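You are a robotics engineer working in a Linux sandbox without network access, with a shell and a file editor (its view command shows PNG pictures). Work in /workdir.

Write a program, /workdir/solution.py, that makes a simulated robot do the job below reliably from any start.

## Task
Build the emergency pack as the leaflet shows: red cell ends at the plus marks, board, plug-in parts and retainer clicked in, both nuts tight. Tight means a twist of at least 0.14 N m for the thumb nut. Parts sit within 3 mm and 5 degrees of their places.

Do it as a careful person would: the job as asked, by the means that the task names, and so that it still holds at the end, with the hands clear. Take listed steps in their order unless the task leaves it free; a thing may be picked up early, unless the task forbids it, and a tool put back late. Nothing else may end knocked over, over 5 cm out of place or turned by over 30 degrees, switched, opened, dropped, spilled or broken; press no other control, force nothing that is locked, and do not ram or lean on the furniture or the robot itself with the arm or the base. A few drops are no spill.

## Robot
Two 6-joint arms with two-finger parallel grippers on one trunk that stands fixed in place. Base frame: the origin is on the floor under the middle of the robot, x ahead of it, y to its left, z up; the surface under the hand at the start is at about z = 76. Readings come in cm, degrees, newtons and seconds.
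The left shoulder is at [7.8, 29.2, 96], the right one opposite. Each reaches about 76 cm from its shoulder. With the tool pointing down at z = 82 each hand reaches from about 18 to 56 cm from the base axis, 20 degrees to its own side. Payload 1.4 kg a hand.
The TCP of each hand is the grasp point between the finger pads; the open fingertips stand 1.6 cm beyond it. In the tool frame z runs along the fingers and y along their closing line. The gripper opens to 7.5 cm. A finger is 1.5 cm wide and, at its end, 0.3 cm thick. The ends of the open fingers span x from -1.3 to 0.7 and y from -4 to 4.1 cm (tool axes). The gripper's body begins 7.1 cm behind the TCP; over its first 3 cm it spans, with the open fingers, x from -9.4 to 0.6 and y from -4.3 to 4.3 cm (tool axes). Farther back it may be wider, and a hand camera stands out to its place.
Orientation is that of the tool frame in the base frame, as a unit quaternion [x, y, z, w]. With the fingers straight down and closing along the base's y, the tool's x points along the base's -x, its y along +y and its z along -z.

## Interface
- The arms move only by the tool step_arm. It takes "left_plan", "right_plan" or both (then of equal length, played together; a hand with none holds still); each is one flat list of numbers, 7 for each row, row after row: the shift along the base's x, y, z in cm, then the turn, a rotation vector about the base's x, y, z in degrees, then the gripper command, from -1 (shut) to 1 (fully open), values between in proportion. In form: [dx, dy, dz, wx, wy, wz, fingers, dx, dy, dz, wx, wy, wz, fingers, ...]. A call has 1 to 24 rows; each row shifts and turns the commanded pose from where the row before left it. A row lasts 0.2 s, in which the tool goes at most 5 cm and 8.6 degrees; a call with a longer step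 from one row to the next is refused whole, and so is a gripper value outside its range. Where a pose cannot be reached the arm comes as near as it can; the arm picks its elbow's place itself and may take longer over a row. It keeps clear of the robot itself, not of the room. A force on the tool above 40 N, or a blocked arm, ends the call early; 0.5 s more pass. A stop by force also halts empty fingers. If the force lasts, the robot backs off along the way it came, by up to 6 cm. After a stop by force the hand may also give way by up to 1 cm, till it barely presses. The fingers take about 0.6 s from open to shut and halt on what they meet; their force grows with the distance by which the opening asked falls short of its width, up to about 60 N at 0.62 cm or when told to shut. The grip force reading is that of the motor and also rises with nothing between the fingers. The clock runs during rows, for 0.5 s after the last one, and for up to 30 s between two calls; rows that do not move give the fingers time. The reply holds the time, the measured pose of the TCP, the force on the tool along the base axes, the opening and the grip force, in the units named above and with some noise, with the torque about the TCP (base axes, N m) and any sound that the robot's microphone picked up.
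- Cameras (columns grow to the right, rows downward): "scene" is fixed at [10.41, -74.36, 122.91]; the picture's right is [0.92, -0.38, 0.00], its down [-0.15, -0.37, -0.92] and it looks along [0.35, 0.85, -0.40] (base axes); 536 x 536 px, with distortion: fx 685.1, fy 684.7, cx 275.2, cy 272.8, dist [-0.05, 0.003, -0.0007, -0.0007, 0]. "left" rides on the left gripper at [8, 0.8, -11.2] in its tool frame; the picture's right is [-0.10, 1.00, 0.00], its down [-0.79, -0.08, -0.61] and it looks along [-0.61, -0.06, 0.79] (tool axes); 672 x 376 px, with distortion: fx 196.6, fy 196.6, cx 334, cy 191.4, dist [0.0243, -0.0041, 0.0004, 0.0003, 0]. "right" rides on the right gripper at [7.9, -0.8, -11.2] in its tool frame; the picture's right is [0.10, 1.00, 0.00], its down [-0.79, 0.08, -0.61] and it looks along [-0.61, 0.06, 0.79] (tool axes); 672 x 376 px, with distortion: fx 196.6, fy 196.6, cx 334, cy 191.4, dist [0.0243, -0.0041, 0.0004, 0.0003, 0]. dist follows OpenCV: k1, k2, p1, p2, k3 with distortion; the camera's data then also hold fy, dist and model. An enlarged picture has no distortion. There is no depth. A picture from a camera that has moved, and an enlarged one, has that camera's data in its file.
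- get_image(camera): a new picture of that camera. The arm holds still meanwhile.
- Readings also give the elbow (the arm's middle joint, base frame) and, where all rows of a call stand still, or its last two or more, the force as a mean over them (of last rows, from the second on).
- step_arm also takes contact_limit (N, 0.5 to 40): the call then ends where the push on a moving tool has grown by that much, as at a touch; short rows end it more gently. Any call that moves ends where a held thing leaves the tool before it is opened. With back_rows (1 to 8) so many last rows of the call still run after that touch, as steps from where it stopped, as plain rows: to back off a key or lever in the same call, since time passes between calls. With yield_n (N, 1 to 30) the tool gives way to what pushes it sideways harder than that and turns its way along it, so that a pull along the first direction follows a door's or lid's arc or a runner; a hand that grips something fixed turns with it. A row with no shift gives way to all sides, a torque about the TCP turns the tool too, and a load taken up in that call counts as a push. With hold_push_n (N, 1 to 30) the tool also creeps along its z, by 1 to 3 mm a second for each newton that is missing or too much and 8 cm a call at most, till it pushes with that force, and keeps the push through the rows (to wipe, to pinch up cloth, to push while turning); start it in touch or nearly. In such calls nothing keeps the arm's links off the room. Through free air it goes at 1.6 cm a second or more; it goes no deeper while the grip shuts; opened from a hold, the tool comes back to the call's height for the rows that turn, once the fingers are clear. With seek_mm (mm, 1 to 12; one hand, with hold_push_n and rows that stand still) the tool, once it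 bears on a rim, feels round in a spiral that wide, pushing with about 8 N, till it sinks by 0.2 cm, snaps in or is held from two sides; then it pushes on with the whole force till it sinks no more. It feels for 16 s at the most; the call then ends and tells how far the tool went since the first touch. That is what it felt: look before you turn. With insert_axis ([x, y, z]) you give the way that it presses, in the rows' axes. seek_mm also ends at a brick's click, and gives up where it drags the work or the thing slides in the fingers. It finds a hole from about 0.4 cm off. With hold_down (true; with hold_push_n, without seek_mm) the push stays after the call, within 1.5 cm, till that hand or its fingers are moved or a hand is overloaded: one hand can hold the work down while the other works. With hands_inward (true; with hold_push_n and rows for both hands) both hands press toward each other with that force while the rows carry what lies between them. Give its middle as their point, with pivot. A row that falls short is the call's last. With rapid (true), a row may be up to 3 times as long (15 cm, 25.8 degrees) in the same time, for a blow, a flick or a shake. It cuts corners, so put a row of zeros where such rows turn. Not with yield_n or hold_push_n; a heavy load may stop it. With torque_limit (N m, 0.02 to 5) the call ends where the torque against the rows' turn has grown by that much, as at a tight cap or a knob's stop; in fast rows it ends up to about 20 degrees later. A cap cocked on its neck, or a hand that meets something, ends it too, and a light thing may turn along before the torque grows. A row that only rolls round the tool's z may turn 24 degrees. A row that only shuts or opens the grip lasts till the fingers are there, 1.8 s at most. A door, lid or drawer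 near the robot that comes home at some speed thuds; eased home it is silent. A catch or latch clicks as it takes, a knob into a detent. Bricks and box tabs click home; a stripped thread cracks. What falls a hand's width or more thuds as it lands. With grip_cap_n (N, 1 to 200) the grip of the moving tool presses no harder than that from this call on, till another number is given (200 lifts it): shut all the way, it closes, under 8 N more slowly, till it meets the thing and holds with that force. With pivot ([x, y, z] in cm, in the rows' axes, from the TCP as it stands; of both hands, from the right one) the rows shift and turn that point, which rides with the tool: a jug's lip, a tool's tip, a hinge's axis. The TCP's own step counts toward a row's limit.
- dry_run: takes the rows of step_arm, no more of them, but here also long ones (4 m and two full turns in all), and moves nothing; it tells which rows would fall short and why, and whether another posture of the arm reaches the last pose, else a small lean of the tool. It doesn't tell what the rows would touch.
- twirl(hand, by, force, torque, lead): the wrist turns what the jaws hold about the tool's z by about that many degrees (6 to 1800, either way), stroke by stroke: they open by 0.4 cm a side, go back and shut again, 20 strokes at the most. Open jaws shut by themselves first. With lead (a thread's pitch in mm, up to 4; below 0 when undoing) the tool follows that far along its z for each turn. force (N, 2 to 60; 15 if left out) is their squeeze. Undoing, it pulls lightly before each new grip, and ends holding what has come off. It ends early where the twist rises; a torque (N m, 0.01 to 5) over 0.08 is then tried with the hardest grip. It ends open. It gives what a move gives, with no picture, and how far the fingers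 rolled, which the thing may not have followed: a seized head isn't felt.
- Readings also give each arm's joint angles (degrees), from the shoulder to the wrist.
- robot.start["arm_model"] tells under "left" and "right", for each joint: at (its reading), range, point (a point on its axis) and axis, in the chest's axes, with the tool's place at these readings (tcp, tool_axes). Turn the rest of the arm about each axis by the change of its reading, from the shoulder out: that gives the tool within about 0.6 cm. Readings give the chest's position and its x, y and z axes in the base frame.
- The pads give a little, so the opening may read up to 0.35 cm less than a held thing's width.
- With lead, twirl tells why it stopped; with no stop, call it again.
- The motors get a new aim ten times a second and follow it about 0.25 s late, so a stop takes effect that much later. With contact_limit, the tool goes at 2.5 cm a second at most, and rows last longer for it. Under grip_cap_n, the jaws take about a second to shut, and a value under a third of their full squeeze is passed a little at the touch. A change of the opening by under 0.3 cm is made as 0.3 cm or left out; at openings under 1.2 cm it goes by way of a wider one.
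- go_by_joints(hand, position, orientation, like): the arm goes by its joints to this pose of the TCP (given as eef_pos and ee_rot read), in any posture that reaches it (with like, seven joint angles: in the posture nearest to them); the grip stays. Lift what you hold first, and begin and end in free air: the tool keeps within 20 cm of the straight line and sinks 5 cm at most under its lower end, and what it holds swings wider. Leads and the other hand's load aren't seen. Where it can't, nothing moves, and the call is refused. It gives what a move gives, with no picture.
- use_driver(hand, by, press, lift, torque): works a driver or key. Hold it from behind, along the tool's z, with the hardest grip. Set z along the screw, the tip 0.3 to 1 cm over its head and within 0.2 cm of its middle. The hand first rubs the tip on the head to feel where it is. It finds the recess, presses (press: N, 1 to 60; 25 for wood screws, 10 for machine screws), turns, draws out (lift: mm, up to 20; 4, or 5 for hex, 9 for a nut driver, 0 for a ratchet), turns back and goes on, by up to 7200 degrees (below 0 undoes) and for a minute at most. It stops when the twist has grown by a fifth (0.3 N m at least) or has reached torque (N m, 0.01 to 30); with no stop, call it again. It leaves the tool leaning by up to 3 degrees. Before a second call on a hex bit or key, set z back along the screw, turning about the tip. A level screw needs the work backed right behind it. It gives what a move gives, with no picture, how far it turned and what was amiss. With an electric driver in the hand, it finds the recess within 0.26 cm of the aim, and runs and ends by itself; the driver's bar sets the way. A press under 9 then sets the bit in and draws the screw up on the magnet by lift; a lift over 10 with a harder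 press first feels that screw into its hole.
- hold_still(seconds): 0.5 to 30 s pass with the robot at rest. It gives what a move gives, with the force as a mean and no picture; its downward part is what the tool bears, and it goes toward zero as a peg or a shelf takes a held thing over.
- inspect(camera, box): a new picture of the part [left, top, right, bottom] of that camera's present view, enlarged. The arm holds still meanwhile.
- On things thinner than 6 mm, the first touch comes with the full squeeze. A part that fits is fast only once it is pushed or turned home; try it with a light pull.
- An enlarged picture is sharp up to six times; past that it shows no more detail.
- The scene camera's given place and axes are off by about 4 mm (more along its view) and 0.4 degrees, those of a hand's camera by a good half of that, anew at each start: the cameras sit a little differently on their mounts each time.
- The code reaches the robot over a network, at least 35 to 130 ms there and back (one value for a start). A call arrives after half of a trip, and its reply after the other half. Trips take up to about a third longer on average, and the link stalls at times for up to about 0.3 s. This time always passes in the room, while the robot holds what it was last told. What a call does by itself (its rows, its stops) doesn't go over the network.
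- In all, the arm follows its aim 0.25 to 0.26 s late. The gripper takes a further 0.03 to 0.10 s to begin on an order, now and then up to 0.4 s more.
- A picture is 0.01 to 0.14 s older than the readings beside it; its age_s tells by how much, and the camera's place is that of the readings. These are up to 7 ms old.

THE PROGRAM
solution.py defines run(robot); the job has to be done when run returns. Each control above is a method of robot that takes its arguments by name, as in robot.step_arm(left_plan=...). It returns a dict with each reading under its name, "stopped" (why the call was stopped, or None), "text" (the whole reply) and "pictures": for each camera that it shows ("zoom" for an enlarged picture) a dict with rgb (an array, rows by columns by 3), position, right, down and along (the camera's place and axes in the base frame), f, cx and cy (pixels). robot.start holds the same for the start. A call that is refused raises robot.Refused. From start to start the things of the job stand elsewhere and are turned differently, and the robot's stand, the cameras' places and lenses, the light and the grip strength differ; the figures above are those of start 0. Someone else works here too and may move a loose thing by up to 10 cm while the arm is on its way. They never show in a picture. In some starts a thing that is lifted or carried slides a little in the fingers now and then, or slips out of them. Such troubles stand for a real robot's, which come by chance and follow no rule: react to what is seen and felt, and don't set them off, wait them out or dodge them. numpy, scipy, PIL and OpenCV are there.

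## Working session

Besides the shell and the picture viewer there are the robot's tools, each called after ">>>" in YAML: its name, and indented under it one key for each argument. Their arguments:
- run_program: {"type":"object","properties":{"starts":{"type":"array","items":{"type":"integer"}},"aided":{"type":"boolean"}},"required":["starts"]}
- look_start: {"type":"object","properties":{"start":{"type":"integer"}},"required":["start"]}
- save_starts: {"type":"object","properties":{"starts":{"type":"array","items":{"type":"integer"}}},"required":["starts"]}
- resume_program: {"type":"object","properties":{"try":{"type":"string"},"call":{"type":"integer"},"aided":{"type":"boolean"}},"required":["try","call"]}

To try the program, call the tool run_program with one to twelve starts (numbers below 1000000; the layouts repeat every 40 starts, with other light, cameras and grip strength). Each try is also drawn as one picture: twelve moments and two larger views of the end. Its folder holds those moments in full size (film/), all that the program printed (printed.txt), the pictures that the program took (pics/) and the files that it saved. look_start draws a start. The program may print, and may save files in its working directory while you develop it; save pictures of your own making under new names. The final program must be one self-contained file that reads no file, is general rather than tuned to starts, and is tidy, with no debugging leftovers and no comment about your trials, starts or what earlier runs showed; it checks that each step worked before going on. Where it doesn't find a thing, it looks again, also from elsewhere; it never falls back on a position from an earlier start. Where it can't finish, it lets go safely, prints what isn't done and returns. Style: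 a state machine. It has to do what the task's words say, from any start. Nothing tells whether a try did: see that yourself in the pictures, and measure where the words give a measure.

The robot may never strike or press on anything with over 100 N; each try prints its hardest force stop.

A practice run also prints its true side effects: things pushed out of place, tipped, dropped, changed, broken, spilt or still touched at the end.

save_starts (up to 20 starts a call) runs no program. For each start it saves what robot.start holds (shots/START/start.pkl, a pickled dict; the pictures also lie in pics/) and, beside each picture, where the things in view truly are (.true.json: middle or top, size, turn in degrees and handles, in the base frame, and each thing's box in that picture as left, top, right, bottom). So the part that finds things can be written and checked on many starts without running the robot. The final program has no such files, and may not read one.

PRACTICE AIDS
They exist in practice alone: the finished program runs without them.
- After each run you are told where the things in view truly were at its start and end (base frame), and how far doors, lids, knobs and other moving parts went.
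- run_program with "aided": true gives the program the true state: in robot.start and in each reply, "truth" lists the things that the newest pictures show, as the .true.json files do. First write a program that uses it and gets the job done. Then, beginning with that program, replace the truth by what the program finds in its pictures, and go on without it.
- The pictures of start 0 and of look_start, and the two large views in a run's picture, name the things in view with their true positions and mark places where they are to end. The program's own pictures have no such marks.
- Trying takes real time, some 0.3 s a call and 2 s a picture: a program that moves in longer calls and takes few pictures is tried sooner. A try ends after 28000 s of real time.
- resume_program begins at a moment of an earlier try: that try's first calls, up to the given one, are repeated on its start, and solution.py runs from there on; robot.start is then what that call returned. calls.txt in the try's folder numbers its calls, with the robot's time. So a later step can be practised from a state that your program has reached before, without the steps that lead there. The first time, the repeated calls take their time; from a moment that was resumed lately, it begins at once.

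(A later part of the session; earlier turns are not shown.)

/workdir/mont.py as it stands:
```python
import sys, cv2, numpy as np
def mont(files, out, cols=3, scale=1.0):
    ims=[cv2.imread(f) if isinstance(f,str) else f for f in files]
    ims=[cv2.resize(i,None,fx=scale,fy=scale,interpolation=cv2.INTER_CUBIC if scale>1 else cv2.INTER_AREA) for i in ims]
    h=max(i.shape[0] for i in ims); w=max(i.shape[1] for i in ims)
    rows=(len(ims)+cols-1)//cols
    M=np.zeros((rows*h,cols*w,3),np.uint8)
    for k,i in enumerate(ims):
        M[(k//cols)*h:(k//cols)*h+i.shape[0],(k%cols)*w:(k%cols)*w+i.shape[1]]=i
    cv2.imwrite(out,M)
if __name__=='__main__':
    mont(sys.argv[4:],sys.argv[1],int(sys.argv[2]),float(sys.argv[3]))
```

```bash
cd /workdir; python3 mont.py tmp/a.png 4 0.9 $(for i in 0 1 2 3 4 5 6 7 8 9 10 11; do echo shots/$i/pics/000_scene.png; done); python3 mont.py tmp/b.png 3 0.9 $(for i in 0 1 2 3 4 5 6 7 8 9 10 11; do echo shots/$i/pics/000_left.png; done)
cat > summ.py <<'EOF'
import pickle, json, glob, numpy as np, sys
for i in range(40):
    try: s=pickle.load(open(f'shots/{i}/start.pkl','rb'))
    except Exception as e: continue
    T={}
    for c in ('scene','left','right'):
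        for t in json.load(open(f'shots/{i}/pics/000_{c}.true.json'))['things']:
            T[(t['name'],tuple(t['centre']))]=t
    print('==',i,len(T),s['left_eef_pos'],s['right_eef_pos'],s['chest position'],s['pictures']['scene']['position'])
    print('  '+'; '.join(f"{t['name'].split()[-1] if 'terminal' not in t['name'] else t['name'][:4]} {t['centre'][0]:.0f},{t['centre'][1]:.0f},{t['centre'][2]:.1f} y{t['yaw']:.0f} t{t['tilt']}" for k,t in sorted(T.items())))
EOF
python3 summ.py
```

```text
== 0 16 [27.97, 18.22, 102.76] [26.13, -7.77, 99.73] [0.0, 0.01, 96.0] [ 10.41 -74.36 122.91]
  cell 29,-14,77.0 y-136 t8; cell 33,-20,77.3 y76 t7; cell 47,-28,76.7 y-54 t0; rest 30,-22,76.8 y-81 t0; retainer 38,33,77.5 y163 t90; board 51,-9,77.0 y81 t0; selector 25,32,76.6 y60 t90; carrier 46,42,77.1 y-42 t90; block 44,35,76.6 y-117 t0; lamp 31,20,76.5 y-35 t90; main 30,32,76.5 y-156 t90; case 39,6,78.5 y-90 t0; cover 23,9,77.3 y94 t0; button 52,5,76.5 y-12 t90; nut 22,-11,76.6 y-122 t0; nut 31,-0,76.6 y-91 t0
== 1 16 [32.3, 28.58, 97.66] [26.96, -4.24, 100.26] [-0.01, 0.01, 96.0] [-26.61  82.69 188.86]
  cell 31,-28,76.7 y68 t0; cell 47,-25,76.7 y140 t0; cell 47,-19,76.7 y162 t0; rest 36,-20,76.8 y-90 t0; retainer 34,39,77.5 y-141 t90; board 58,-28,77.0 y-119 t0; selector 58,38,76.6 y-169 t90; carrier 51,48,76.5 y139 t90; block 40,36,76.6 y-90 t0; lamp 26,32,76.5 y-116 t90; main 53,40,76.5 y-80 t90; case 38,7,78.5 y-85 t0; cover 22,3,77.3 y-90 t0; button 28,13,76.5 y-91 t90; nut 28,-10,76.6 y-151 t0; nut 29,-16,76.6 y97 t0
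== 2 16 [27.17, 44.41, 97.54] [30.53, -13.45, 100.36] [-0.0, 0.02, 96.01] [ -2.6   13.5  220.82]
  cell 51,-39,77.5 y-90 t3; cell 51,-35,77.5 y-90 t3; cell 59,-28,76.7 y-166 t0; rest 51,-35,76.8 y-90 t0; retainer 48,27,77.5 y-169 t90; board 68,-38,77.0 y117 t0; selector 68,11,76.6 y-132 t90; carrier 40,11,76.5 y-18 t90; block 54,22,76.6 y-93 t0; lamp 41,26,76.5 y123 t90; main 43,16,76.5 y-7 t90; case 60,-7,78.5 y65 t0; cover 45,-10,77.3 y-98 t0; button 73,28,76.5 y-86 t90; nut 37,-8,76.6 y147 t0; nut 37,-26,76.6 y-74 t0
== 3 16 [30.36, 14.14, 97.56] [30.69, -13.44, 97.62] [0.0, -0.0, 96.0] [-65.82 -74.23 206.55]
  cell 22,-31,76.7 y97 t0; cell 37,-13,76.7 y-128 t0; cell 45,-25,76.7 y-46 t0; rest 36,-25,76.8 y-90 t0; retainer 40,28,77.5 y-116 t90; board 50,-10,77.0 y-120 t0; selector 41,42,77.2 y76 t90; carrier 27,27,76.5 y157 t90; block 44,34,76.6 y-90 t0; lamp 45,8,76.5 y-157 t90; main 50,9,76.5 y10 t90; case 38,6,78.5 y-85 t0; cover 24,1,77.3 y101 t0; button 54,23,76.5 y-94 t90; nut 22,-21,76.6 y-28 t0; nut 28,-30,76.6 y-113 t0
== 4 16 [31.74, 10.49, 97.58] [28.53, -17.37, 100.36] [-0.0, -0.0, 96.0] [ -1.23  56.77 197.84]
  cell 39,-36,77.5 y-88 t3; cell 42,-49,76.7 y-40 t0; cell 57,-18,76.7 y94 t0; rest 39,-32,76.8 y-88 t0; retainer 41,12,77.5 y104 t90; board 57,-43,77.0 y-147 t0; selector 62,13,76.6 y-49 t90; carrier 45,28,77.1 y5 t90; block 46,20,76.6 y-103 t0; lamp 34,21,76.5 y142 t90; main 52,-7,76.5 y-150 t90; case 42,-9,78.5 y-90 t0; cover 30,-1,77.3 y-96 t0; button 61,-6,76.5 y-179 t90; nut 28,-35,76.6 y-82 t0; nut 32,-27,76.6 y-166 t0
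== 5 15 [25.45, 9.92, 102.58] [31.12, -12.31, 99.64] [0.01, 0.01, 96.01] [  9.78 -12.21 217.39]
  cell 38,-34,76.7 y81 t0; cell 48,-22,77.5 y-92 t3; cell 48,-18,77.5 y-92 t3; rest 48,-22,76.8 y-92 t0; retainer 46,29,77.4 y-33 t180; board 69,-15,77.0 y-142 t0; selector 50,21,76.6 y-123 t90; carrier 58,24,76.5 y89 t90; lamp 32,37,76.5 y158 t90; main 63,-1,76.5 y-152 t90; case 48,2,78.5 y-86 t0; cover 35,8,77.3 y-109 t0; button 46,42,77.1 y141 t90; nut 35,-14,76.6 y-166 t0; nut 36,-28,76.6 y109 t0
== 6 16 [27.07, 44.58, 97.42] [28.29, -17.78, 101.94] [0.01, 0.0, 96.0] [  6.42  26.36 216.66]
  cell 31,-28,76.7 y-161 t124; cell 37,-19,76.7 y41 t0; cell 37,-38,77.0 y-32 t8; rest 41,-30,76.8 y-90 t0; retainer 29,26,76.9 y74 t90; board 55,-32,77.0 y-58 t0; selector 48,11,76.6 y28 t90; carrier 55,14,76.5 y-165 t90; block 45,26,76.6 y-90 t0; lamp 59,34,76.5 y118 t90; main 58,24,76.5 y140 t90; case 46,-6,78.5 y-100 t0; cover 32,2,77.3 y-99 t0; button 48,41,76.6 y-125 t90; nut 28,-32,76.6 y-63 t0; nut 29,-17,76.6 y-174 t0
== 7 16 [30.41, 13.67, 97.69] [26.29, -46.19, 97.55] [0.01, 0.02, 95.99] [ 16.09 108.03 157.79]
  cell 54,-17,77.1 y176 t10; cell 56,-27,77.0 y-114 t23; cell 66,-38,76.7 y86 t0; rest 51,-25,76.8 y-90 t0; retainer 51,37,77.5 y-150 t90; board 65,-19,77.0 y-14 t0; selector 40,20,76.6 y-71 t90; carrier 49,15,76.5 y-67 t90; block 56,33,76.6 y-101 t0; lamp 52,42,77.1 y3 t90; main 55,32,77.1 y10 t90; case 59,1,78.5 y106 t0; cover 42,-1,77.3 y-92 t0; button 65,40,76.7 y-11 t97; nut 37,-20,76.6 y-163 t0; nut 46,-36,76.6 y-33 t0
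== 8 16 [29.53, 15.68, 97.55] [28.27, -42.93, 97.35] [-0.0, -0.01, 96.01] [  2.82 -29.1  214.61]
  cell 37,-18,76.7 y-53 t1; cell 46,-18,77.5 y-119 t3; cell 63,-26,76.7 y-167 t0; rest 44,-22,76.8 y-119 t0; retainer 59,18,76.9 y-99 t90; board 61,-7,77.0 y111 t0; selector 62,4,76.6 y-132 t90; carrier 40,35,76.5 y178 t90; block 50,36,76.6 y-90 t0; lamp 34,33,76.5 y-9 t90; main 44,18,76.5 y8 t90; case 50,7,78.5 y-90 t0; cover 35,9,77.3 y76 t0; button 73,29,76.5 y-87 t90; nut 32,-14,76.6 y-66 t0; nut 32,-20,76.6 y-86 t0
== 9 16 [34.28, 19.59, 97.58] [28.7, -42.08, 97.3] [0.0, -0.02, 96.0] [ 11.79  73.61 151.2 ]
  cell 40,-34,76.7 y-169 t0; cell 47,-14,76.7 y-86 t0; cell 53,-20,77.5 y-87 t3; rest 54,-24,76.8 y-87 t0; retainer 44,30,76.9 y-139 t90; board 66,-13,77.0 y-96 t0; selector 62,18,76.6 y-78 t90; carrier 59,51,76.5 y-27 t90; block 55,36,76.6 y-90 t0; lamp 44,24,76.5 y34 t90; main 59,22,76.5 y8 t90; case 52,5,78.5 y-97 t0; cover 40,6,77.3 y-85 t0; button 69,0,76.5 y73 t90; nut 36,-19,76.6 y6 t0; nut 39,-14,76.6 y102 t0
== 10 16 [30.83, 12.84, 97.69] [29.48, -15.74, 97.66] [0.01, 0.01, 96.0] [ 16.38 -81.38 111.37]
  cell 44,-21,77.3 y1 t0; cell 45,-38,76.7 y104 t0; cell 49,-31,76.7 y-30 t0; rest 41,-23,76.8 y-90 t0; retainer 47,25,77.5 y32 t90; board 59,-21,77.0 y91 t0; selector 37,16,76.6 y155 t90; carrier 65,8,76.5 y-165 t90; block 52,29,76.6 y-89 t0; lamp 66,21,76.5 y60 t90; main 49,35,77.1 y-97 t90; case 55,2,78.5 y-79 t0; cover 37,1,77.3 y-55 t0; button 47,46,76.5 y-76 t90; nut 31,-24,76.6 y64 t0; nut 36,-38,76.6 y-83 t0
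== 11 16 [29.29, 15.94, 97.58] [30.65, -13.41, 97.57] [-0.0, -0.03, 95.97] [ 16.25 -18.41 187.94]
  cell 33,-29,77.0 y163 t7; cell 51,-4,76.7 y60 t0; cell 52,-18,76.7 y-90 t0; rest 36,-20,76.8 y-90 t0; retainer 52,21,76.9 y178 t90; board 56,-26,77.0 y-38 t0; selector 28,47,76.6 y171 t90; carrier 23,28,76.5 y108 t90; block 40,36,76.6 y-90 t0; lamp 54,5,76.5 y-102 t90; main 23,44,76.5 y-146 t90; case 37,7,78.5 y-78 t0; cover 21,10,77.3 y-93 t0; button 46,14,76.5 y-75 t90; nut 24,-10,76.6 y143 t0; nut 29,-24,76.6 y111 t0
== 12 16 [31.52, 23.74, 100.22] [26.36, -7.34, 97.58] [0.02, -0.0, 96.02] [ 20.67 100.18 113.2 ]
  cell 35,-21,76.7 y-76 t0; cell 41,-34,76.7 y106 t0; cell 42,-17,77.5 y-89 t3; rest 42,-21,76.8 y-89 t0; retainer 40,36,77.5 y116 t90; board 56,-26,77.0 y25 t0; selector 51,16,76.6 y90 t90; carrier 36,25,76.5 y22 t90; block 47,40,76.6 y-94 t0; lamp 53,50,77.1 y125 t90; main 30,27,76.5 y141 t90; case 45,7,78.5 y-90 t0; cover 31,8,77.3 y-64 t0; button 47,33,77.1 y23 t90; nut 29,-15,76.6 y-124 t0; nut 29,-24,76.6 y61 t0
== 13 16 [26.94, 45.4, 97.57] [25.49, -47.51, 97.66] [-0.0, -0.0, 95.98] [ 20.97 -19.26 185.16]
  cell 53,-26,76.7 y1 t34; cell 55,-38,76.7 y164 t0; cell 59,-30,76.7 y27 t0; rest 49,-34,76.8 y-91 t0; retainer 49,12,77.5 y130 t90; board 66,-33,77.0 y-83 t0; selector 67,16,76.6 y-29 t90; carrier 36,30,76.5 y-61 t90; block 55,21,76.6 y-90 t0; lamp 67,36,76.5 y-13 t90; main 55,30,77.1 y83 t90; case 61,-6,78.5 y-79 t0; cover 40,-10,77.3 y-73 t0; button 41,12,76.5 y-62 t90; nut 40,-31,76.6 y-149 t0; nut 48,-45,76.6 y-53 t0
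== 14 16 [24.53, 47.88, 97.56] [31.69, -10.78, 97.66] [0.01, 0.02, 96.0] [ 22.2  -76.38 195.7 ]
  cell 41,-32,77.4 y78 t10; cell 43,-20,77.1 y13 t18; cell 55,-17,76.7 y-123 t0; rest 44,-29,76.8 y-100 t0; retainer 38,34,76.9 y5 t90; board 60,-27,77.0 y-171 t0; selector 40,26,76.6 y-63 t90; carrier 76,37,76.5 y68 t90; block 50,30,76.6 y-91 t0; lamp 50,29,77.1 y99 t90; main 52,45,76.5 y111 t90; case 51,4,78.5 y-117 t0; cover 34,8,77.3 y85 t0; button 57,22,77.1 y3 t115; nut 34,-24,76.6 y-3 t0; nut 35,-15,76.6 y-149 t0
== 15 16 [31.3, 11.48, 97.58] [31.57, -11.03, 97.59] [-0.0, 0.0, 96.0] [ -8.28  87.08 114.74]
  cell 41,-16,77.5 y-90 t3; cell 46,-34,76.7 y-158 t0; cell 50,-24,76.7 y138 t0; rest 41,-20,76.8 y-90 t0; retainer 53,6,76.9 y43 t90; board 54,-14,77.0 y179 t0; selector 56,26,76.6 y128 t90; carrier 55,21,76.5 y107 t90; block 46,40,76.6 y-97 t0; lamp 29,15,76.5 y16 t90; main 53,48,77.1 y30 t90; case 45,7,78.5 y-90 t0; cover 36,2,77.3 y-92 t0; button 43,35,77.1 y16 t90; nut 28,-12,76.6 y-36 t0; nut 32,-18,76.6 y-147 t0
== 16 16 [26.58, 6.15, 97.6] [33.44, -20.89, 97.56] [-0.01, 0.01, 96.01] [ -0.87 111.08 130.35]
  cell 26,-42,77.1 y152 t14; cell 29,-22,76.7 y169 t0; cell 30,-34,77.5 y-101 t3; rest 30,-34,76.8 y-101 t0; retainer 35,18,77.5 y-120 t90; board 43,-31,77.0 y-68 t0; selector 43,4,76.6 y-47 t90; carrier 19,22,76.5 y157 t90; block 35,27,76.6 y-74 t0; lamp 40,32,77.1 y-8 t90; leaflet 63,-4,89.3 y-100 t0; main 29,-5,76.5 y-43 t90; case 35,-3,78.5 y-90 t0; cover 23,-2,77.3 y-90 t0; button 41,10,76.5 y-124 t90; nut 34,-23,76.6 y98 t0
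== 17 16 [31.07, 24.32, 97.57] [26.95, -4.71, 97.59] [-0.0, -0.01, 96.0] [ 20.05  26.29 181.31]
  cell 32,-4,77.2 y19 t13; cell 33,-25,76.7 y-46 t0; cell 53,-13,76.7 y142 t0; rest 34,-11,76.8 y-80 t0; retainer 44,42,77.5 y145 t90; board 50,5,77.0 y-75 t0; selector 53,21,76.6 y149 t90; carrier 36,32,77.1 y17 t90; block 40,41,76.6 y-90 t0; lamp 57,25,76.5 y-80 t90; main 34,54,76.5 y-27 t90; case 40,12,78.5 y-90 t0; cover 22,15,77.3 y82 t0; button 54,43,76.5 y-7 t90; nut 22,-16,76.6 y14 t0; nut 24,-21,76.6 y-21 t0
== 18 16 [23.86, 48.61, 101.12] [27.92, -43.44, 100.31] [0.0, 0.0, 96.0] [ 12.24  21.79 219.97]
  cell 38,-33,76.7 y-65 t0; cell 50,-14,77.5 y-87 t3; cell 59,-21,76.7 y36 t20; rest 51,-18,76.8 y-87 t0; retainer 39,33,77.4 y-1 t88; board 66,-5,77.0 y-71 t0; selector 62,26,76.6 y-74 t90; carrier 63,33,76.5 y28 t90; block 49,39,76.6 y-106 t0; lamp 49,29,77.1 y-126 t90; main 49,50,76.9 y59 t102; case 54,9,78.5 y-90 t0; cover 38,9,77.3 y-100 t0; button 66,8,76.5 y-112 t90; nut 41,-16,76.6 y-162 t0; nut 43,-26,76.6 y64 t0
== 19 16 [26.8, 5.7, 97.57] [28.64, -17.18, 103.16] [0.0, -0.01, 96.0] [ 20.53 -40.49 211.99]
  cell 43,-14,76.7 y-94 t0; cell 50,-34,77.5 y-89 t3; cell 56,-22,76.7 y-37 t0; rest 50,-34,76.8 y-89 t0; retainer 52,21,77.5 y124 t90; board 72,-27,77.0 y91 t0; selector 48,7,76.6 y97 t90; carrier 43,29,76.5 y-30 t90; block 56,29,76.6 y-85 t0; lamp 63,-14,76.5 y145 t90; main 49,-11,76.5 y-148 t90; case 55,-3,78.5 y-90 t0; cover 40,7,77.3 y84 t0; button 62,38,77.1 y-33 t90; nut 40,-22,76.6 y-137 t0; nut 45,-22,76.6 y165 t0
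```

View /workdir/tmp/a.png

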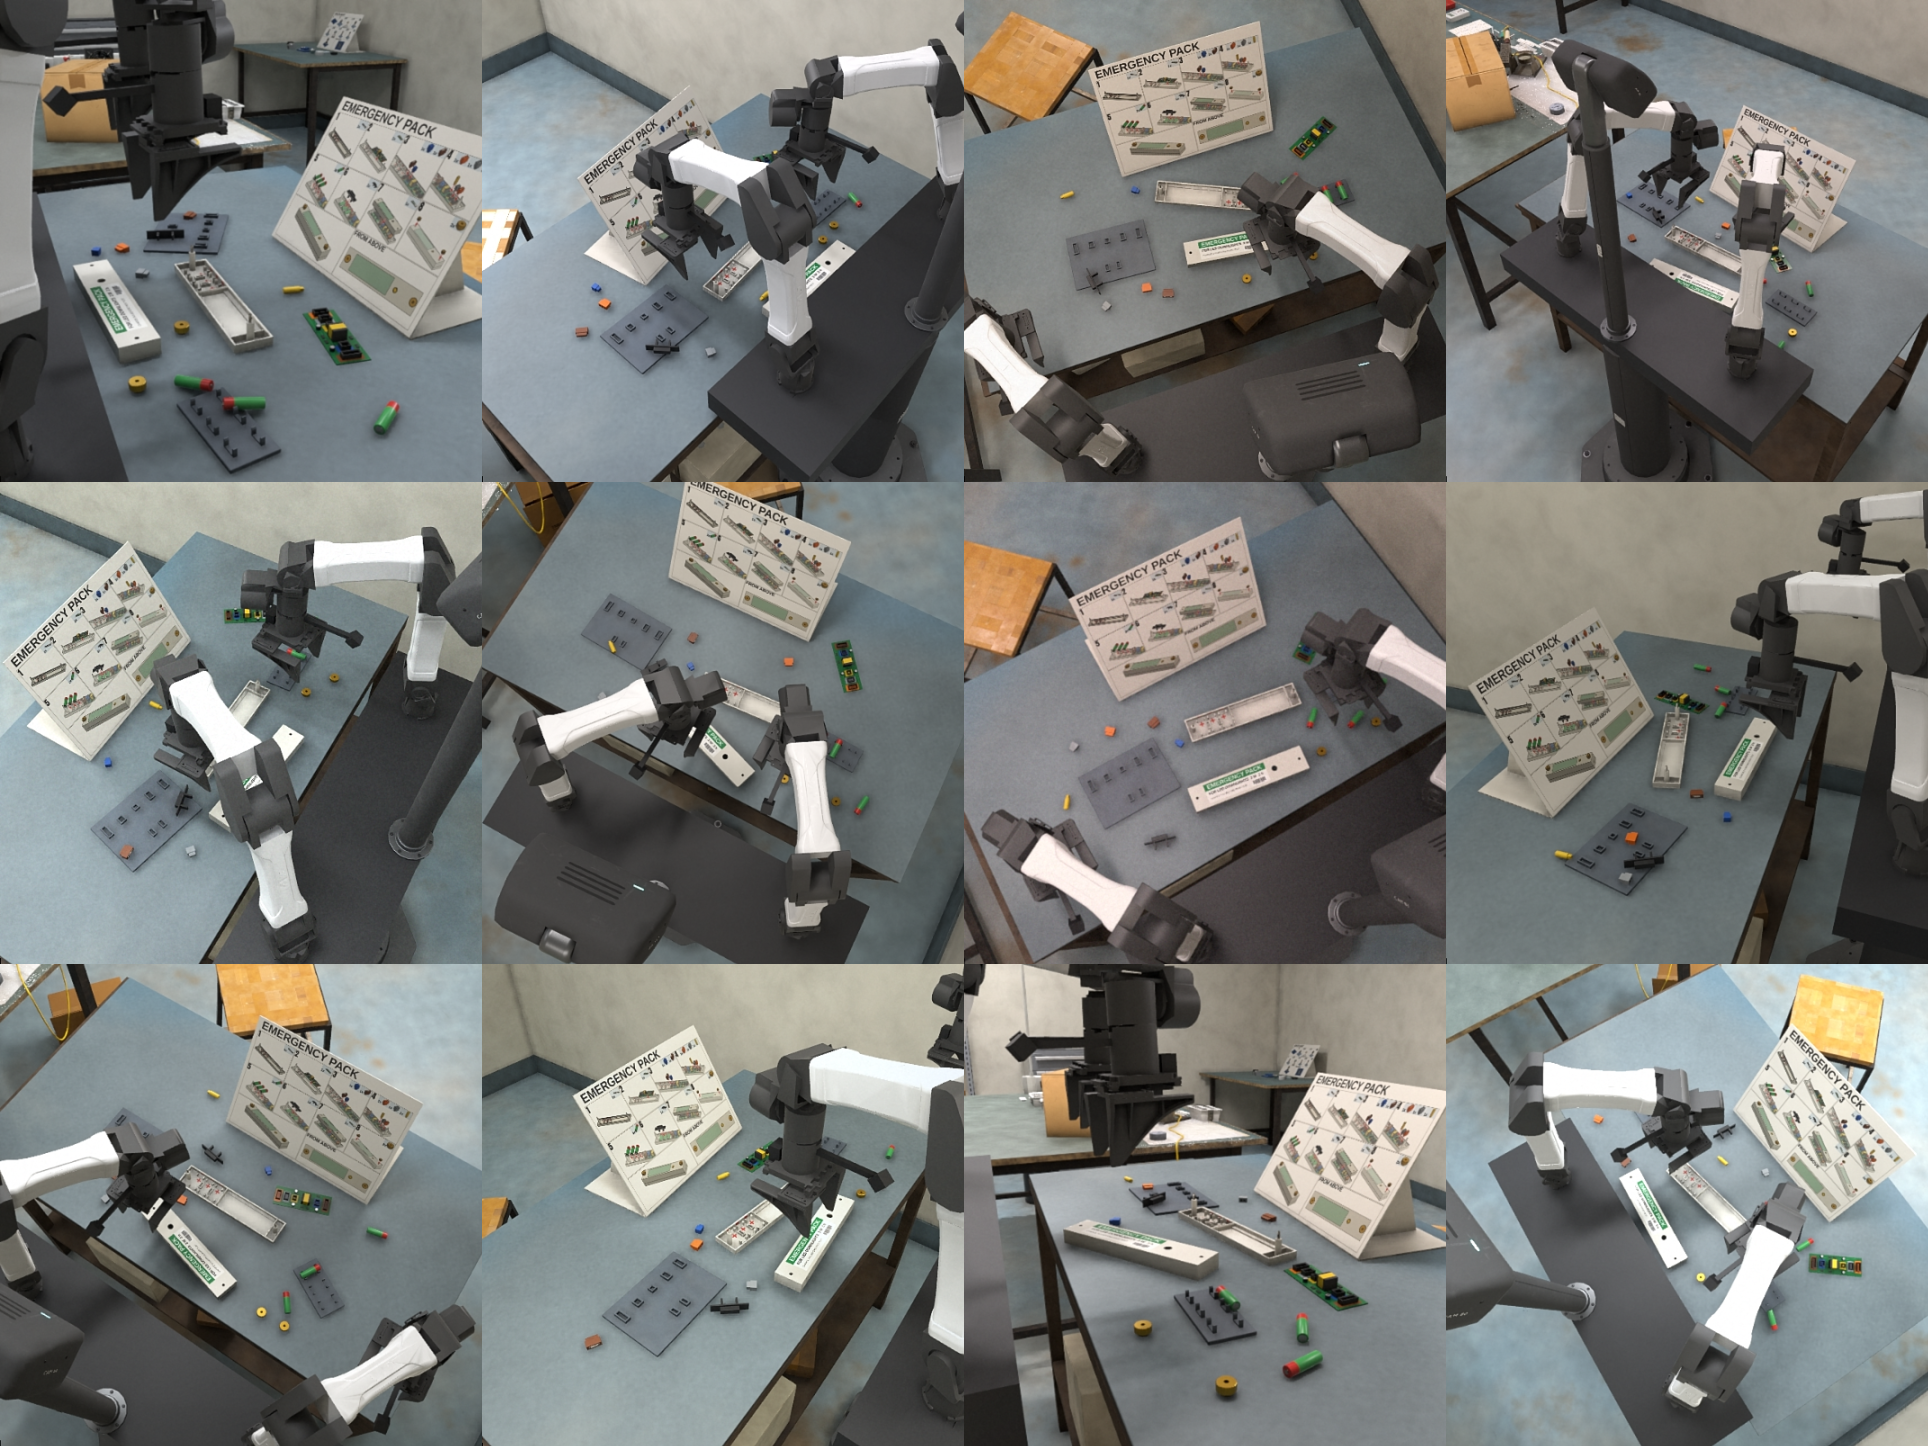

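```bash
cd /workdir; cat > solution.py <<'EOF'
import time, os, numpy as np
def run(robot):
    print(os.getcwd(), os.listdir('.'), os.path.exists('/workdir/mont.py'), os.cpu_count())
    def st(rows, **k):
        t=time.time()
        r=robot.step_arm(right_plan=[float(x) for row in rows for x in row], **k)
        print(f"{time.time()-t:.2f}", r['t'], rows[0], len(rows), '->', r['right_eef_pos'], r['right_ee_rot'], r['right_force'], r['right_opening'], list(r['pictures']), r['stopped'])
        return r
    r=st([[3,-2,-3,0,0,0,1]]*4)
    print(r['text'])
    print(r.keys())
    for i in range(3): st([[0,0,0,0,0,0,1]])
    for ax in range(3):
        for s in (1,-1):
            for i in range(8):
                row=[0,0,0,0,0,0,1]; row[ax]=0.1*s
                st([row])
    t=time.time(); r=robot.get_image(camera='right'); print(time.time()-t, r['text'])
    t=time.time(); r=robot.inspect(camera='right',box=[222,125,446,250]); print(time.time()-t, r['text'], r['pictures']['zoom']['rgb'].shape)
    t=time.time(); r=robot.inspect(camera='right',box=[272,125,397,250]); print(time.time()-t, r['text'], r['pictures']['zoom']['rgb'].shape)
    t=time.time(); r=robot.hold_still(seconds=1); print(time.time()-t, r['text'])
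    t=time.time(); r=robot.dry_run(right_plan=[40,0,0,0,0,0,1]); print(time.time()-t, r['text'])
EOF
```

```text
(no output)
```

>>> run_program:
  starts: [0]

```text
start 0: the program ran to its end; ended at 45 s after 57 calls; force stops 0; side effects: none; picture: runs/003_start0/film.png
truly, at the start (base frame, cm): pack case middle [39.2, 5.8, 78.5], turned -90.0 degrees; battery cell middle [28.8, -13.8, 77.0], turned -136.0 degrees; battery cell middle [32.8, -20.2, 77.3], turned 76.0 degrees; battery cell middle [47.4, -28.1, 76.7], turned -54.0 degrees; pack cover middle [23.3, 9.3, 77.3], turned 94.0 degrees; control board middle [51.4, -9.4, 77.0], turned 81.0 degrees; fuse carrier middle [46.2, 42.2, 77.1], turned -42.0 degrees; current selector middle [24.9, 32.3, 76.6], turned 60.0 degrees; test button middle [51.8, 4.7, 76.5], turned -12.0 degrees; lamp terminal middle [30.6, 19.8, 76.5], turned -35.0 degrees; mains terminal middle [29.5, 31.7, 76.5], turned -156.0 degrees; cell retainer middle [38.3, 32.8, 77.5], turned 163.0 degrees; thumb nut middle [31.4, -0.1, 76.6], turned -91.0 degrees; thumb nut middle [22.3, -11.1, 76.6], turned -122.0 degrees; cell rest middle [29.9, -22.1, 76.8], turned -81.0 degrees; kitting block middle [43.8, 35.4, 76.6], turned -117.0 degrees
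truly, at the end (base frame, cm): pack case middle [39.2, 5.8, 78.5], turned -90.0 degrees; battery cell middle [28.8, -13.8, 77.0], turned -136.0 degrees; battery cell middle [32.8, -20.2, 77.3], turned 76.0 degrees; battery cell middle [47.4, -28.1, 76.7], turned -54.0 degrees; pack cover middle [23.3, 9.3, 77.3], turned 94.0 degrees; control board middle [51.4, -9.4, 77.0], turned 81.0 degrees; fuse carrier middle [46.2, 42.2, 77.1], turned -42.0 degrees; current selector middle [24.9, 32.3, 76.6], turned 60.0 degrees; test button middle [51.8, 4.7, 76.5], turned -12.0 degrees; lamp terminal middle [30.6, 19.8, 76.5], turned -35.0 degrees; mains terminal middle [29.5, 31.7, 76.5], turned -156.0 degrees; cell retainer middle [38.3, 32.8, 77.5], turned 163.0 degrees; thumb nut middle [31.4, -0.1, 76.6], turned -91.0 degrees; thumb nut middle [22.3, -11.1, 76.6], turned -122.0 degrees; cell rest middle [29.9, -22.1, 76.8], turned -81.0 degrees; kitting block middle [43.8, 35.4, 76.6], turned -117.0 degrees
 -15.73, 88.07] [-0.001, 1.0, 0.001, 0.0] [0.4, -0.1, -0.8] 7.49 [] None
1.54 35.0 [0, 0, 0.1, 0, 0, 0, 1] 1 -> [38.18, -15.74, 88.14] [0.0, 1.0, 0.001, -0.001] [0.2, -0.5, -1.3] 7.49 [] None
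0.86 35.8 [0, 0, 0.1, 0, 0, 0, 1] 1 -> [38.17, -15.76, 88.25] [0.0, 1.0, 0.001, -0.001] [-0.5, -0.5, -1.6] 7.49 [] None
0.86 36.6 [0, 0, 0.1, 0, 0, 0, 1] 1 -> [38.16, -15.77, 88.33] [0.0, 1.0, 0.001, 0.0] [0.8, 0.1, 0.1] 7.49 [] None
0.62 37.5 [0, 0, -0.1, 0, 0, 0, 1] 1 -> [38.17, -15.77, 88.33] [0.0, 1.0, 0.001, 0.0] [0.0, 0.8, -0.4] 7.49 [] None
0.94 38.3 [0, 0, -0.1, 0, 0, 0, 1] 1 -> [38.17, -15.78, 88.31] [0.0, 1.0, 0.001, 0.0] [1.0, 2.0, -0.2] 7.49 [] None
0.90 39.1 [0, 0, -0.1, 0, 0, 0, 1] 1 -> [38.07, -15.75, 88.17] [-0.001, 1.0, 0.0, -0.001] [0.9, -0.2, -1.0] 7.49 [] None
0.92 39.9 [0, 0, -0.1, 0, 0, 0, 1] 1 -> [38.08, -15.76, 88.14] [-0.001, 1.0, 0.0, -0.001] [0.5, -0.7, 0.9] 7.49 [] None
1.60 40.7 [0, 0, -0.1, 0, 0, 0, 1] 1 -> [38.13, -15.85, 88.06] [-0.001, 1.0, 0.001, 0.0] [1.5, 1.2, 0.7] 7.49 [] None
0.89 41.6 [0, 0, -0.1, 0, 0, 0, 1] 1 -> [38.11, -15.83, 87.97] [-0.001, 1.0, 0.001, 0.0] [0.8, 1.0, 1.0] 7.49 [] None
0.87 42.4 [0, 0, -0.1, 0, 0, 0, 1] 1 -> [38.1, -15.84, 87.92] [-0.001, 1.0, 0.001, 0.0] [0.0, 1.4, 1.3] 7.49 [] None
0.76 43.2 [0, 0, -0.1, 0, 0, 0, 1] 1 -> [38.07, -15.85, 87.77] [-0.001, 1.0, 0.001, 0.0] [0.1, 0.0, 0.0] 7.49 [] None
1.2466576099395752 taken
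0.9175252914428711 3.02 times; it has an f, cx and cy of its own (378, 672, 3)
0.8134114742279053 3.03 times; it has an f, cx and cy of its own (378, 672, 3)
1.0973145961761475 t: 45.2
left_eef_pos: [27.97, 18.23, 102.76]
left_ee_rot: [0.001, 1.0, 0.0, -0.002]
left_force: [0.4, -0.5, 0.5]
left_mean force: [0.07, -0.06, 0.04]
left_ft_torque: [-0.01, -0.01, 0.02]
left_opening: 7.49
left_grip_force: 0.0
left_joint angles: [24.0, 4.6, 0.0, 89.0, 86.6, 89.9, 23.9]
left_elbow: [9.78, 28.31, 122.29]
right_eef_pos: [38.06, -15.85, 87.77]
right_ee_rot: [-0.001, 1.0, 0.001, 0.0]
right_force: [1.5, -0.4, 0.0]
right_mean force: [0.16, 0.33, 0.38]
right_ft_torque: [0.01, 0.03, 0.04]
right_opening: 7.49
right_grip_force: 0.0
right_joint angles: [21.2, 29.3, 0.0, 91.1, 59.6, 89.9, 21.1]
right_elbow: [19.89, -24.6, 119.02]
chest position: [0.0, 0.01, 96.0]
chest axes: [[1.0, 0.0, 0.0], [0.0, 1.0, 0.0], [0.0, 0.0, 1.0]]
0.740530252456665 right hand would fall short: row 1 (row 1: joint 4 at its end (1 is at the shoulder); short by 27.6 cm and 0.0 degrees; no clear posture reaches the last pose from here)
```

```bash
cd /workdir; cat runs/002_start0/printed.txt
```

```text
cat: runs/002_start0/printed.txt: No such file or directory
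```

```bash
cd /workdir; cat runs/003_start0/printed.txt | head -80 | cut -c1-220
```

```text
/workdir/runs/003_start0 ['.link', 'solution.py', 'printed.txt', 'pics'] True 2
1.25 1.4 [3, -2, -3, 0, 0, 0, 1] 4 -> [38.16, -15.84, 87.96] [0.0, 1.0, 0.001, 0.0] [-3.9, -1.3, 0.2] 7.49 [] None
t: 1.4
left_eef_pos: [27.98, 18.23, 102.76]
left_ee_rot: [0.001, 1.0, 0.0, -0.002]
left_force: [0.0, -0.7, -1.4]
left_ft_torque: [0.0, 0.02, 0.0]
left_opening: 7.49
left_grip_force: 0.1
left_joint angles: [24.0, 4.6, 0.0, 89.0, 86.6, 89.9, 23.9]
left_elbow: [9.78, 28.31, 122.29]
right_eef_pos: [38.16, -15.84, 87.96]
right_ee_rot: [0.0, 1.0, 0.001, 0.0]
right_force: [-3.9, -1.3, 0.2]
right_ft_torque: [-0.06, 0.01, -0.02]
right_opening: 7.49
right_grip_force: 0.0
right_joint angles: [21.1, 29.4, 0.0, 90.5, 60.0, 89.9, 21.1]
right_elbow: [20.01, -24.61, 119.02]
right joints allow a turn about the tool's z of: [100.0, -140.0]
chest position: [0.0, 0.01, 96.0]
chest axes: [[1.0, 0.0, 0.0], [0.0, 1.0, 0.0], [0.0, 0.0, 1.0]]
dict_keys(['stopped', 'text', 't', 'left_eef_pos', 'left_ee_rot', 'left_force', 'left_ft_torque', 'left_opening', 'left_grip_force', 'left_joint angles', 'left_elbow', 'right_eef_pos', 'right_ee_rot', 'right_force', 'rig
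0.65 2.2 [0, 0, 0, 0, 0, 0, 1] 1 -> [38.17, -15.86, 87.96] [0.0, 1.0, 0.001, 0.0] [-1.8, -0.4, -0.5] 7.49 [] None
0.74 3.1 [0, 0, 0, 0, 0, 0, 1] 1 -> [38.17, -15.86, 87.96] [0.0, 1.0, 0.001, 0.0] [-0.6, -1.2, -0.4] 7.49 [] None
0.81 3.9 [0, 0, 0, 0, 0, 0, 1] 1 -> [38.17, -15.86, 87.96] [0.0, 1.0, 0.001, 0.0] [-0.7, -0.8, -0.9] 7.49 [] None
0.93 4.7 [0.1, 0, 0, 0, 0, 0, 1] 1 -> [38.27, -15.82, 87.86] [0.0, 1.0, 0.001, -0.001] [-2.1, -0.2, -0.4] 7.49 [] None
0.85 5.5 [0.1, 0, 0, 0, 0, 0, 1] 1 -> [38.34, -15.81, 87.78] [0.0, 1.0, 0.0, -0.001] [-1.4, -1.0, 0.1] 7.49 [] None
1.61 6.3 [0.1, 0, 0, 0, 0, 0, 1] 1 -> [38.44, -15.78, 87.81] [0.001, 1.0, 0.001, 0.0] [-1.2, -1.2, -0.1] 7.49 [] None
0.83 7.2 [0.1, 0, 0, 0, 0, 0, 1] 1 -> [38.57, -15.77, 87.82] [0.001, 1.0, 0.001, 0.001] [-1.4, -0.1, -0.8] 7.49 [] None
0.89 8.0 [0.1, 0, 0, 0, 0, 0, 1] 1 -> [38.73, -15.71, 87.85] [0.001, 1.0, 0.001, 0.001] [-1.6, -1.3, -0.3] 7.49 [] None
0.92 8.8 [0.1, 0, 0, 0, 0, 0, 1] 1 -> [38.74, -15.72, 87.79] [0.001, 1.0, 0.001, 0.001] [-1.0, -0.5, 0.2] 7.49 [] None
0.72 9.6 [0.1, 0, 0, 0, 0, 0, 1] 1 -> [38.83, -15.77, 87.75] [0.0, 1.0, 0.001, 0.001] [-0.2, -0.7, 1.2] 7.49 [] None
0.63 10.4 [0.1, 0, 0, 0, 0, 0, 1] 1 -> [38.98, -15.72, 87.7] [0.0, 1.0, 0.001, 0.001] [-1.5, -0.7, -0.3] 7.49 [] None
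0.62 11.2 [-0.1, 0, 0, 0, 0, 0, 1] 1 -> [38.83, -15.77, 87.66] [0.0, 1.0, 0.001, 0.0] [1.0, 0.9, 0.1] 7.49 [] None
1.31 12.1 [-0.1, 0, 0, 0, 0, 0, 1] 1 -> [38.74, -15.77, 87.62] [0.0, 1.0, 0.0, -0.001] [1.2, 0.5, -1.0] 7.49 [] None
0.82 12.9 [-0.1, 0, 0, 0, 0, 0, 1] 1 -> [38.64, -15.76, 87.64] [-0.001, 1.0, 0.0, -0.001] [1.9, 0.9, 1.0] 7.49 [] None
0.99 13.7 [-0.1, 0, 0, 0, 0, 0, 1] 1 -> [38.52, -15.78, 87.72] [-0.001, 1.0, 0.0, -0.001] [1.6, 0.3, 0.2] 7.49 [] None
1.00 14.5 [-0.1, 0, 0, 0, 0, 0, 1] 1 -> [38.39, -15.78, 87.65] [-0.002, 1.0, 0.0, -0.002] [2.2, 1.0, 0.7] 7.49 [] None
0.75 15.4 [-0.1, 0, 0, 0, 0, 0, 1] 1 -> [38.3, -15.81, 87.7] [-0.002, 1.0, 0.0, -0.002] [1.2, 0.8, -0.3] 7.49 [] None
0.95 16.2 [-0.1, 0, 0, 0, 0, 0, 1] 1 -> [38.22, -15.76, 87.65] [-0.002, 1.0, 0.0, -0.002] [1.7, 1.1, -0.3] 7.49 [] None
0.98 17.0 [-0.1, 0, 0, 0, 0, 0, 1] 1 -> [38.1, -15.82, 87.68] [-0.002, 1.0, 0.0, -0.002] [1.4, 0.4, 0.0] 7.49 [] None
1.42 17.8 [0, 0.1, 0, 0, 0, 0, 1] 1 -> [38.06, -15.67, 87.67] [-0.002, 1.0, 0.0, -0.001] [-0.7, 0.4, 0.3] 7.49 [] None
0.91 18.6 [0, 0.1, 0, 0, 0, 0, 1] 1 -> [38.07, -15.63, 87.68] [-0.002, 1.0, 0.001, 0.0] [2.3, -0.4, -0.5] 7.49 [] None
0.99 19.4 [0, 0.1, 0, 0, 0, 0, 1] 1 -> [38.19, -15.49, 87.78] [-0.002, 1.0, 0.001, 0.001] [-2.1, -1.1, -0.6] 7.49 [] None
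0.96 20.3 [0, 0.1, 0, 0, 0, 0, 1] 1 -> [38.23, -15.43, 87.82] [-0.002, 1.0, 0.002, 0.002] [-1.8, -1.9, -0.3] 7.49 [] None
0.96 21.1 [0, 0.1, 0, 0, 0, 0, 1] 1 -> [38.22, -15.3, 87.82] [-0.002, 1.0, 0.002, 0.002] [-1.6, -1.5, 0.3] 7.49 [] None
0.93 21.9 [0, 0.1, 0, 0, 0, 0, 1] 1 -> [38.17, -15.25, 87.75] [-0.002, 1.0, 0.001, 0.001] [-1.7, -0.6, -0.9] 7.49 [] None
0.88 22.7 [0, 0.1, 0, 0, 0, 0, 1] 1 -> [38.14, -15.2, 87.75] [-0.002, 1.0, 0.001, 0.001] [-2.3, -0.4, 0.1] 7.49 [] None
1.31 23.6 [0, 0.1, 0, 0, 0, 0, 1] 1 -> [38.22, -15.09, 87.7] [-0.002, 1.0, 0.001, 0.001] [-0.7, -1.0, 0.0] 7.49 [] None
0.82 24.4 [0, -0.1, 0, 0, 0, 0, 1] 1 -> [38.2, -15.16, 87.7] [-0.001, 1.0, 0.001, 0.0] [-0.8, -0.4, -0.7] 7.49 [] None
0.74 25.2 [0, -0.1, 0, 0, 0, 0, 1] 1 -> [38.21, -15.16, 87.7] [-0.001, 1.0, 0.001, 0.0] [-0.7, -1.0, 0.2] 7.49 [] None
0.62 26.0 [0, -0.1, 0, 0, 0, 0, 1] 1 -> [38.18, -15.29, 87.66] [0.0, 1.0, 0.001, -0.001] [2.3, 1.5, 0.7] 7.49 [] None
0.65 26.8 [0, -0.1, 0, 0, 0, 0, 1] 1 -> [38.14, -15.36, 87.69] [0.0, 1.0, 0.001, -0.001] [1.9, 1.2, -0.2] 7.49 [] None
0.60 27.7 [0, -0.1, 0, 0, 0, 0, 1] 1 -> [38.14, -15.37, 87.69] [0.0, 1.0, 0.001, -0.001] [1.5, 1.2, -0.6] 7.49 [] None
0.69 28.5 [0, -0.1, 0, 0, 0, 0, 1] 1 -> [38.14, -15.63, 87.72] [0.0, 1.0, 0.001, -0.001] [3.4, 1.0, 0.1] 7.49 [] None
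1.52 29.3 [0, -0.1, 0, 0, 0, 0, 1] 1 -> [38.11, -15.7, 87.65] [0.0, 1.0, 0.001, -0.001] [3.4, 1.6, -1.5] 7.49 [] None
0.76 30.1 [0, -0.1, 0, 0, 0, 0, 1] 1 -> [38.14, -15.74, 87.65] [0.0, 1.0, 0.001, -0.001] [-1.0, -0.2, -0.1] 7.49 [] None
0.92 30.9 [0, 0, 0.1, 0, 0, 0, 1] 1 -> [38.19, -15.76, 87.77] [0.0, 1.0, 0.001, 0.0] [1.4, 0.9, -0.4] 7.49 [] None
0.65 31.7 [0, 0, 0.1, 0, 0, 0, 1] 1 -> [38.21, -15.75, 87.86] [0.0, 1.0, 0.001, 0.0] [-0.8, -0.6, -0.5] 7.49 [] None
0.93 32.6 [0, 0, 0.1, 0, 0, 0, 1] 1 -> [38.16, -15.72, 87.98] [-0.001, 1.0, 0.001, 0.0] [0.8, 0.4, -0.7] 7.49 [] None
0.99 33.4 [0, 0, 0.1, 0, 0, 0, 1] 1 -> [38.17, -15.73, 88.07] [-0.001, 1.0, 0.001, 0.0] [0.6, 0.1, -0.9] 7.49 [] None
0.84 34.2 [0, 0, 0.1, 0, 0, 0, 1] 1 -> [38.17, -15.73, 88.07] [-0.001, 1.0, 0.001, 0.0] [0.4, -0.1, -0.8] 7.49 [] None
1.54 35.0 [0, 0, 0.1, 0, 0, 0, 1] 1 -> [38.18, -15.74, 88.14] [0.0, 1.0, 0.001, -0.001] [0.2, -0.5, -1.3] 7.49 [] None
0.86 35.8 [0, 0, 0.1, 0, 0, 0, 1] 1 -> [38.17, -15.76, 88.25] [0.0, 1.0, 0.001, -0.001] [-0.5, -0.5, -1.6] 7.49 [] None
0.86 36.6 [0, 0, 0.1, 0, 0, 0, 1] 1 -> [38.16, -15.77, 88.33] [0.0, 1.0, 0.001, 0.0] [0.8, 0.1, 0.1] 7.49 [] None
0.62 37.5 [0, 0, -0.1, 0, 0, 0, 1] 1 -> [38.17, -15.77, 88.33] [0.0, 1.0, 0.001, 0.0] [0.0, 0.8, -0.4] 7.49 [] None
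0.94 38.3 [0, 0, -0.1, 0, 0, 0, 1] 1 -> [38.17, -15.78, 88.31] [0.0, 1.0, 0.001, 0.0] [1.0, 2.0, -0.2] 7.49 [] None
0.90 39.1 [0, 0, -0.1, 0, 0, 0, 1] 1 -> [38.07, -15.75, 88.17] [-0.001, 1.0, 0.0, -0.001] [0.9, -0.2, -1.0] 7.49 [] None
0.92 39.9 [0, 0, -0.1, 0, 0, 0, 1] 1 -> [38.08, -15.76, 88.14] [-0.001, 1.0, 0.0, -0.001] [0.5, -0.7, 0.9] 7.49 [] None
1.60 40.7 [0, 0, -0.1, 0, 0, 0, 1] 1 -> [38.13, -15.85, 88.06] [-0.001, 1.0, 0.001, 0.0] [1.5, 1.2, 0.7] 7.49 [] None
0.89 41.6 [0, 0, -0.1, 0, 0, 0, 1] 1 -> [38.11, -15.83, 87.97] [-0.001, 1.0, 0.001, 0.0] [0.8, 1.0, 1.0] 7.49 [] None
0.87 42.4 [0, 0, -0.1, 0, 0, 0, 1] 1 -> [38.1, -15.84, 87.92] [-0.001, 1.0, 0.001, 0.0] [0.0, 1.4, 1.3] 7.49 [] None
0.76 43.2 [0, 0, -0.1, 0, 0, 0, 1] 1 -> [38.07, -15.85, 87.77] [-0.001, 1.0, 0.001, 0.0] [0.1, 0.0, 0.0] 7.49 [] None
1.2466576099395752 taken
0.9175252914428711 3.02 times; it has an f, cx and cy of its own (378, 672, 3)
0.8134114742279053 3.03 times; it has an f, cx and cy of its own (378, 672, 3)
1.0973145961761475 t: 45.2
left_eef_pos: [27.97, 18.23, 102.76]
left_ee_rot: [0.001, 1.0, 0.0, -0.002]
```

```bash
cd /workdir; ls runs/003_start0/pics; python3 mont.py tmp/a.png 2 1.2 runs/003_start0/pics/00[1-9]*.png
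```

```text
000_left.json
000_left.png
000_right.json
000_right.png
000_scene.json
000_scene.png
060_right.json
060_right.png
061_zoom.json
061_zoom.png
062_zoom.json
062_zoom.png[ WARN:0@0.020] global loadsave.cpp:275 findDecoder imread_('runs/003_start0/pics/00[1-9]*.png'): can't open/read file: check file path/integrity
Traceback (most recent call last):
  File "/workdir/mont.py", line 12, in <module>
    mont(sys.argv[4:],sys.argv[1],int(sys.argv[2]),float(sys.argv[3]))
    ~~~~^^^^^^^^^^^^^^^^^^^^^^^^^^^^^^^^^^^^^^^^^^^^^^^^^^^^^^^^^^^^^^
  File "/workdir/mont.py", line 4, in mont
    ims=[cv2.resize(i,None,fx=scale,fy=scale,interpolation=cv2.INTER_CUBIC if scale>1 else cv2.INTER_AREA) for i in ims]
         ~~~~~~~~~~^^^^^^^^^^^^^^^^^^^^^^^^^^^^^^^^^^^^^^^^^^^^^^^^^^^^^^^^^^^^^^^^^^^^^^^^^^^^^^^^^^^^^^^
cv2.error: OpenCV(4.12.0) /io/opencv/modules/imgproc/src/resize.cpp:4208: error: (-215:Assertion failed) !ssize.empty() in function 'resize'
```

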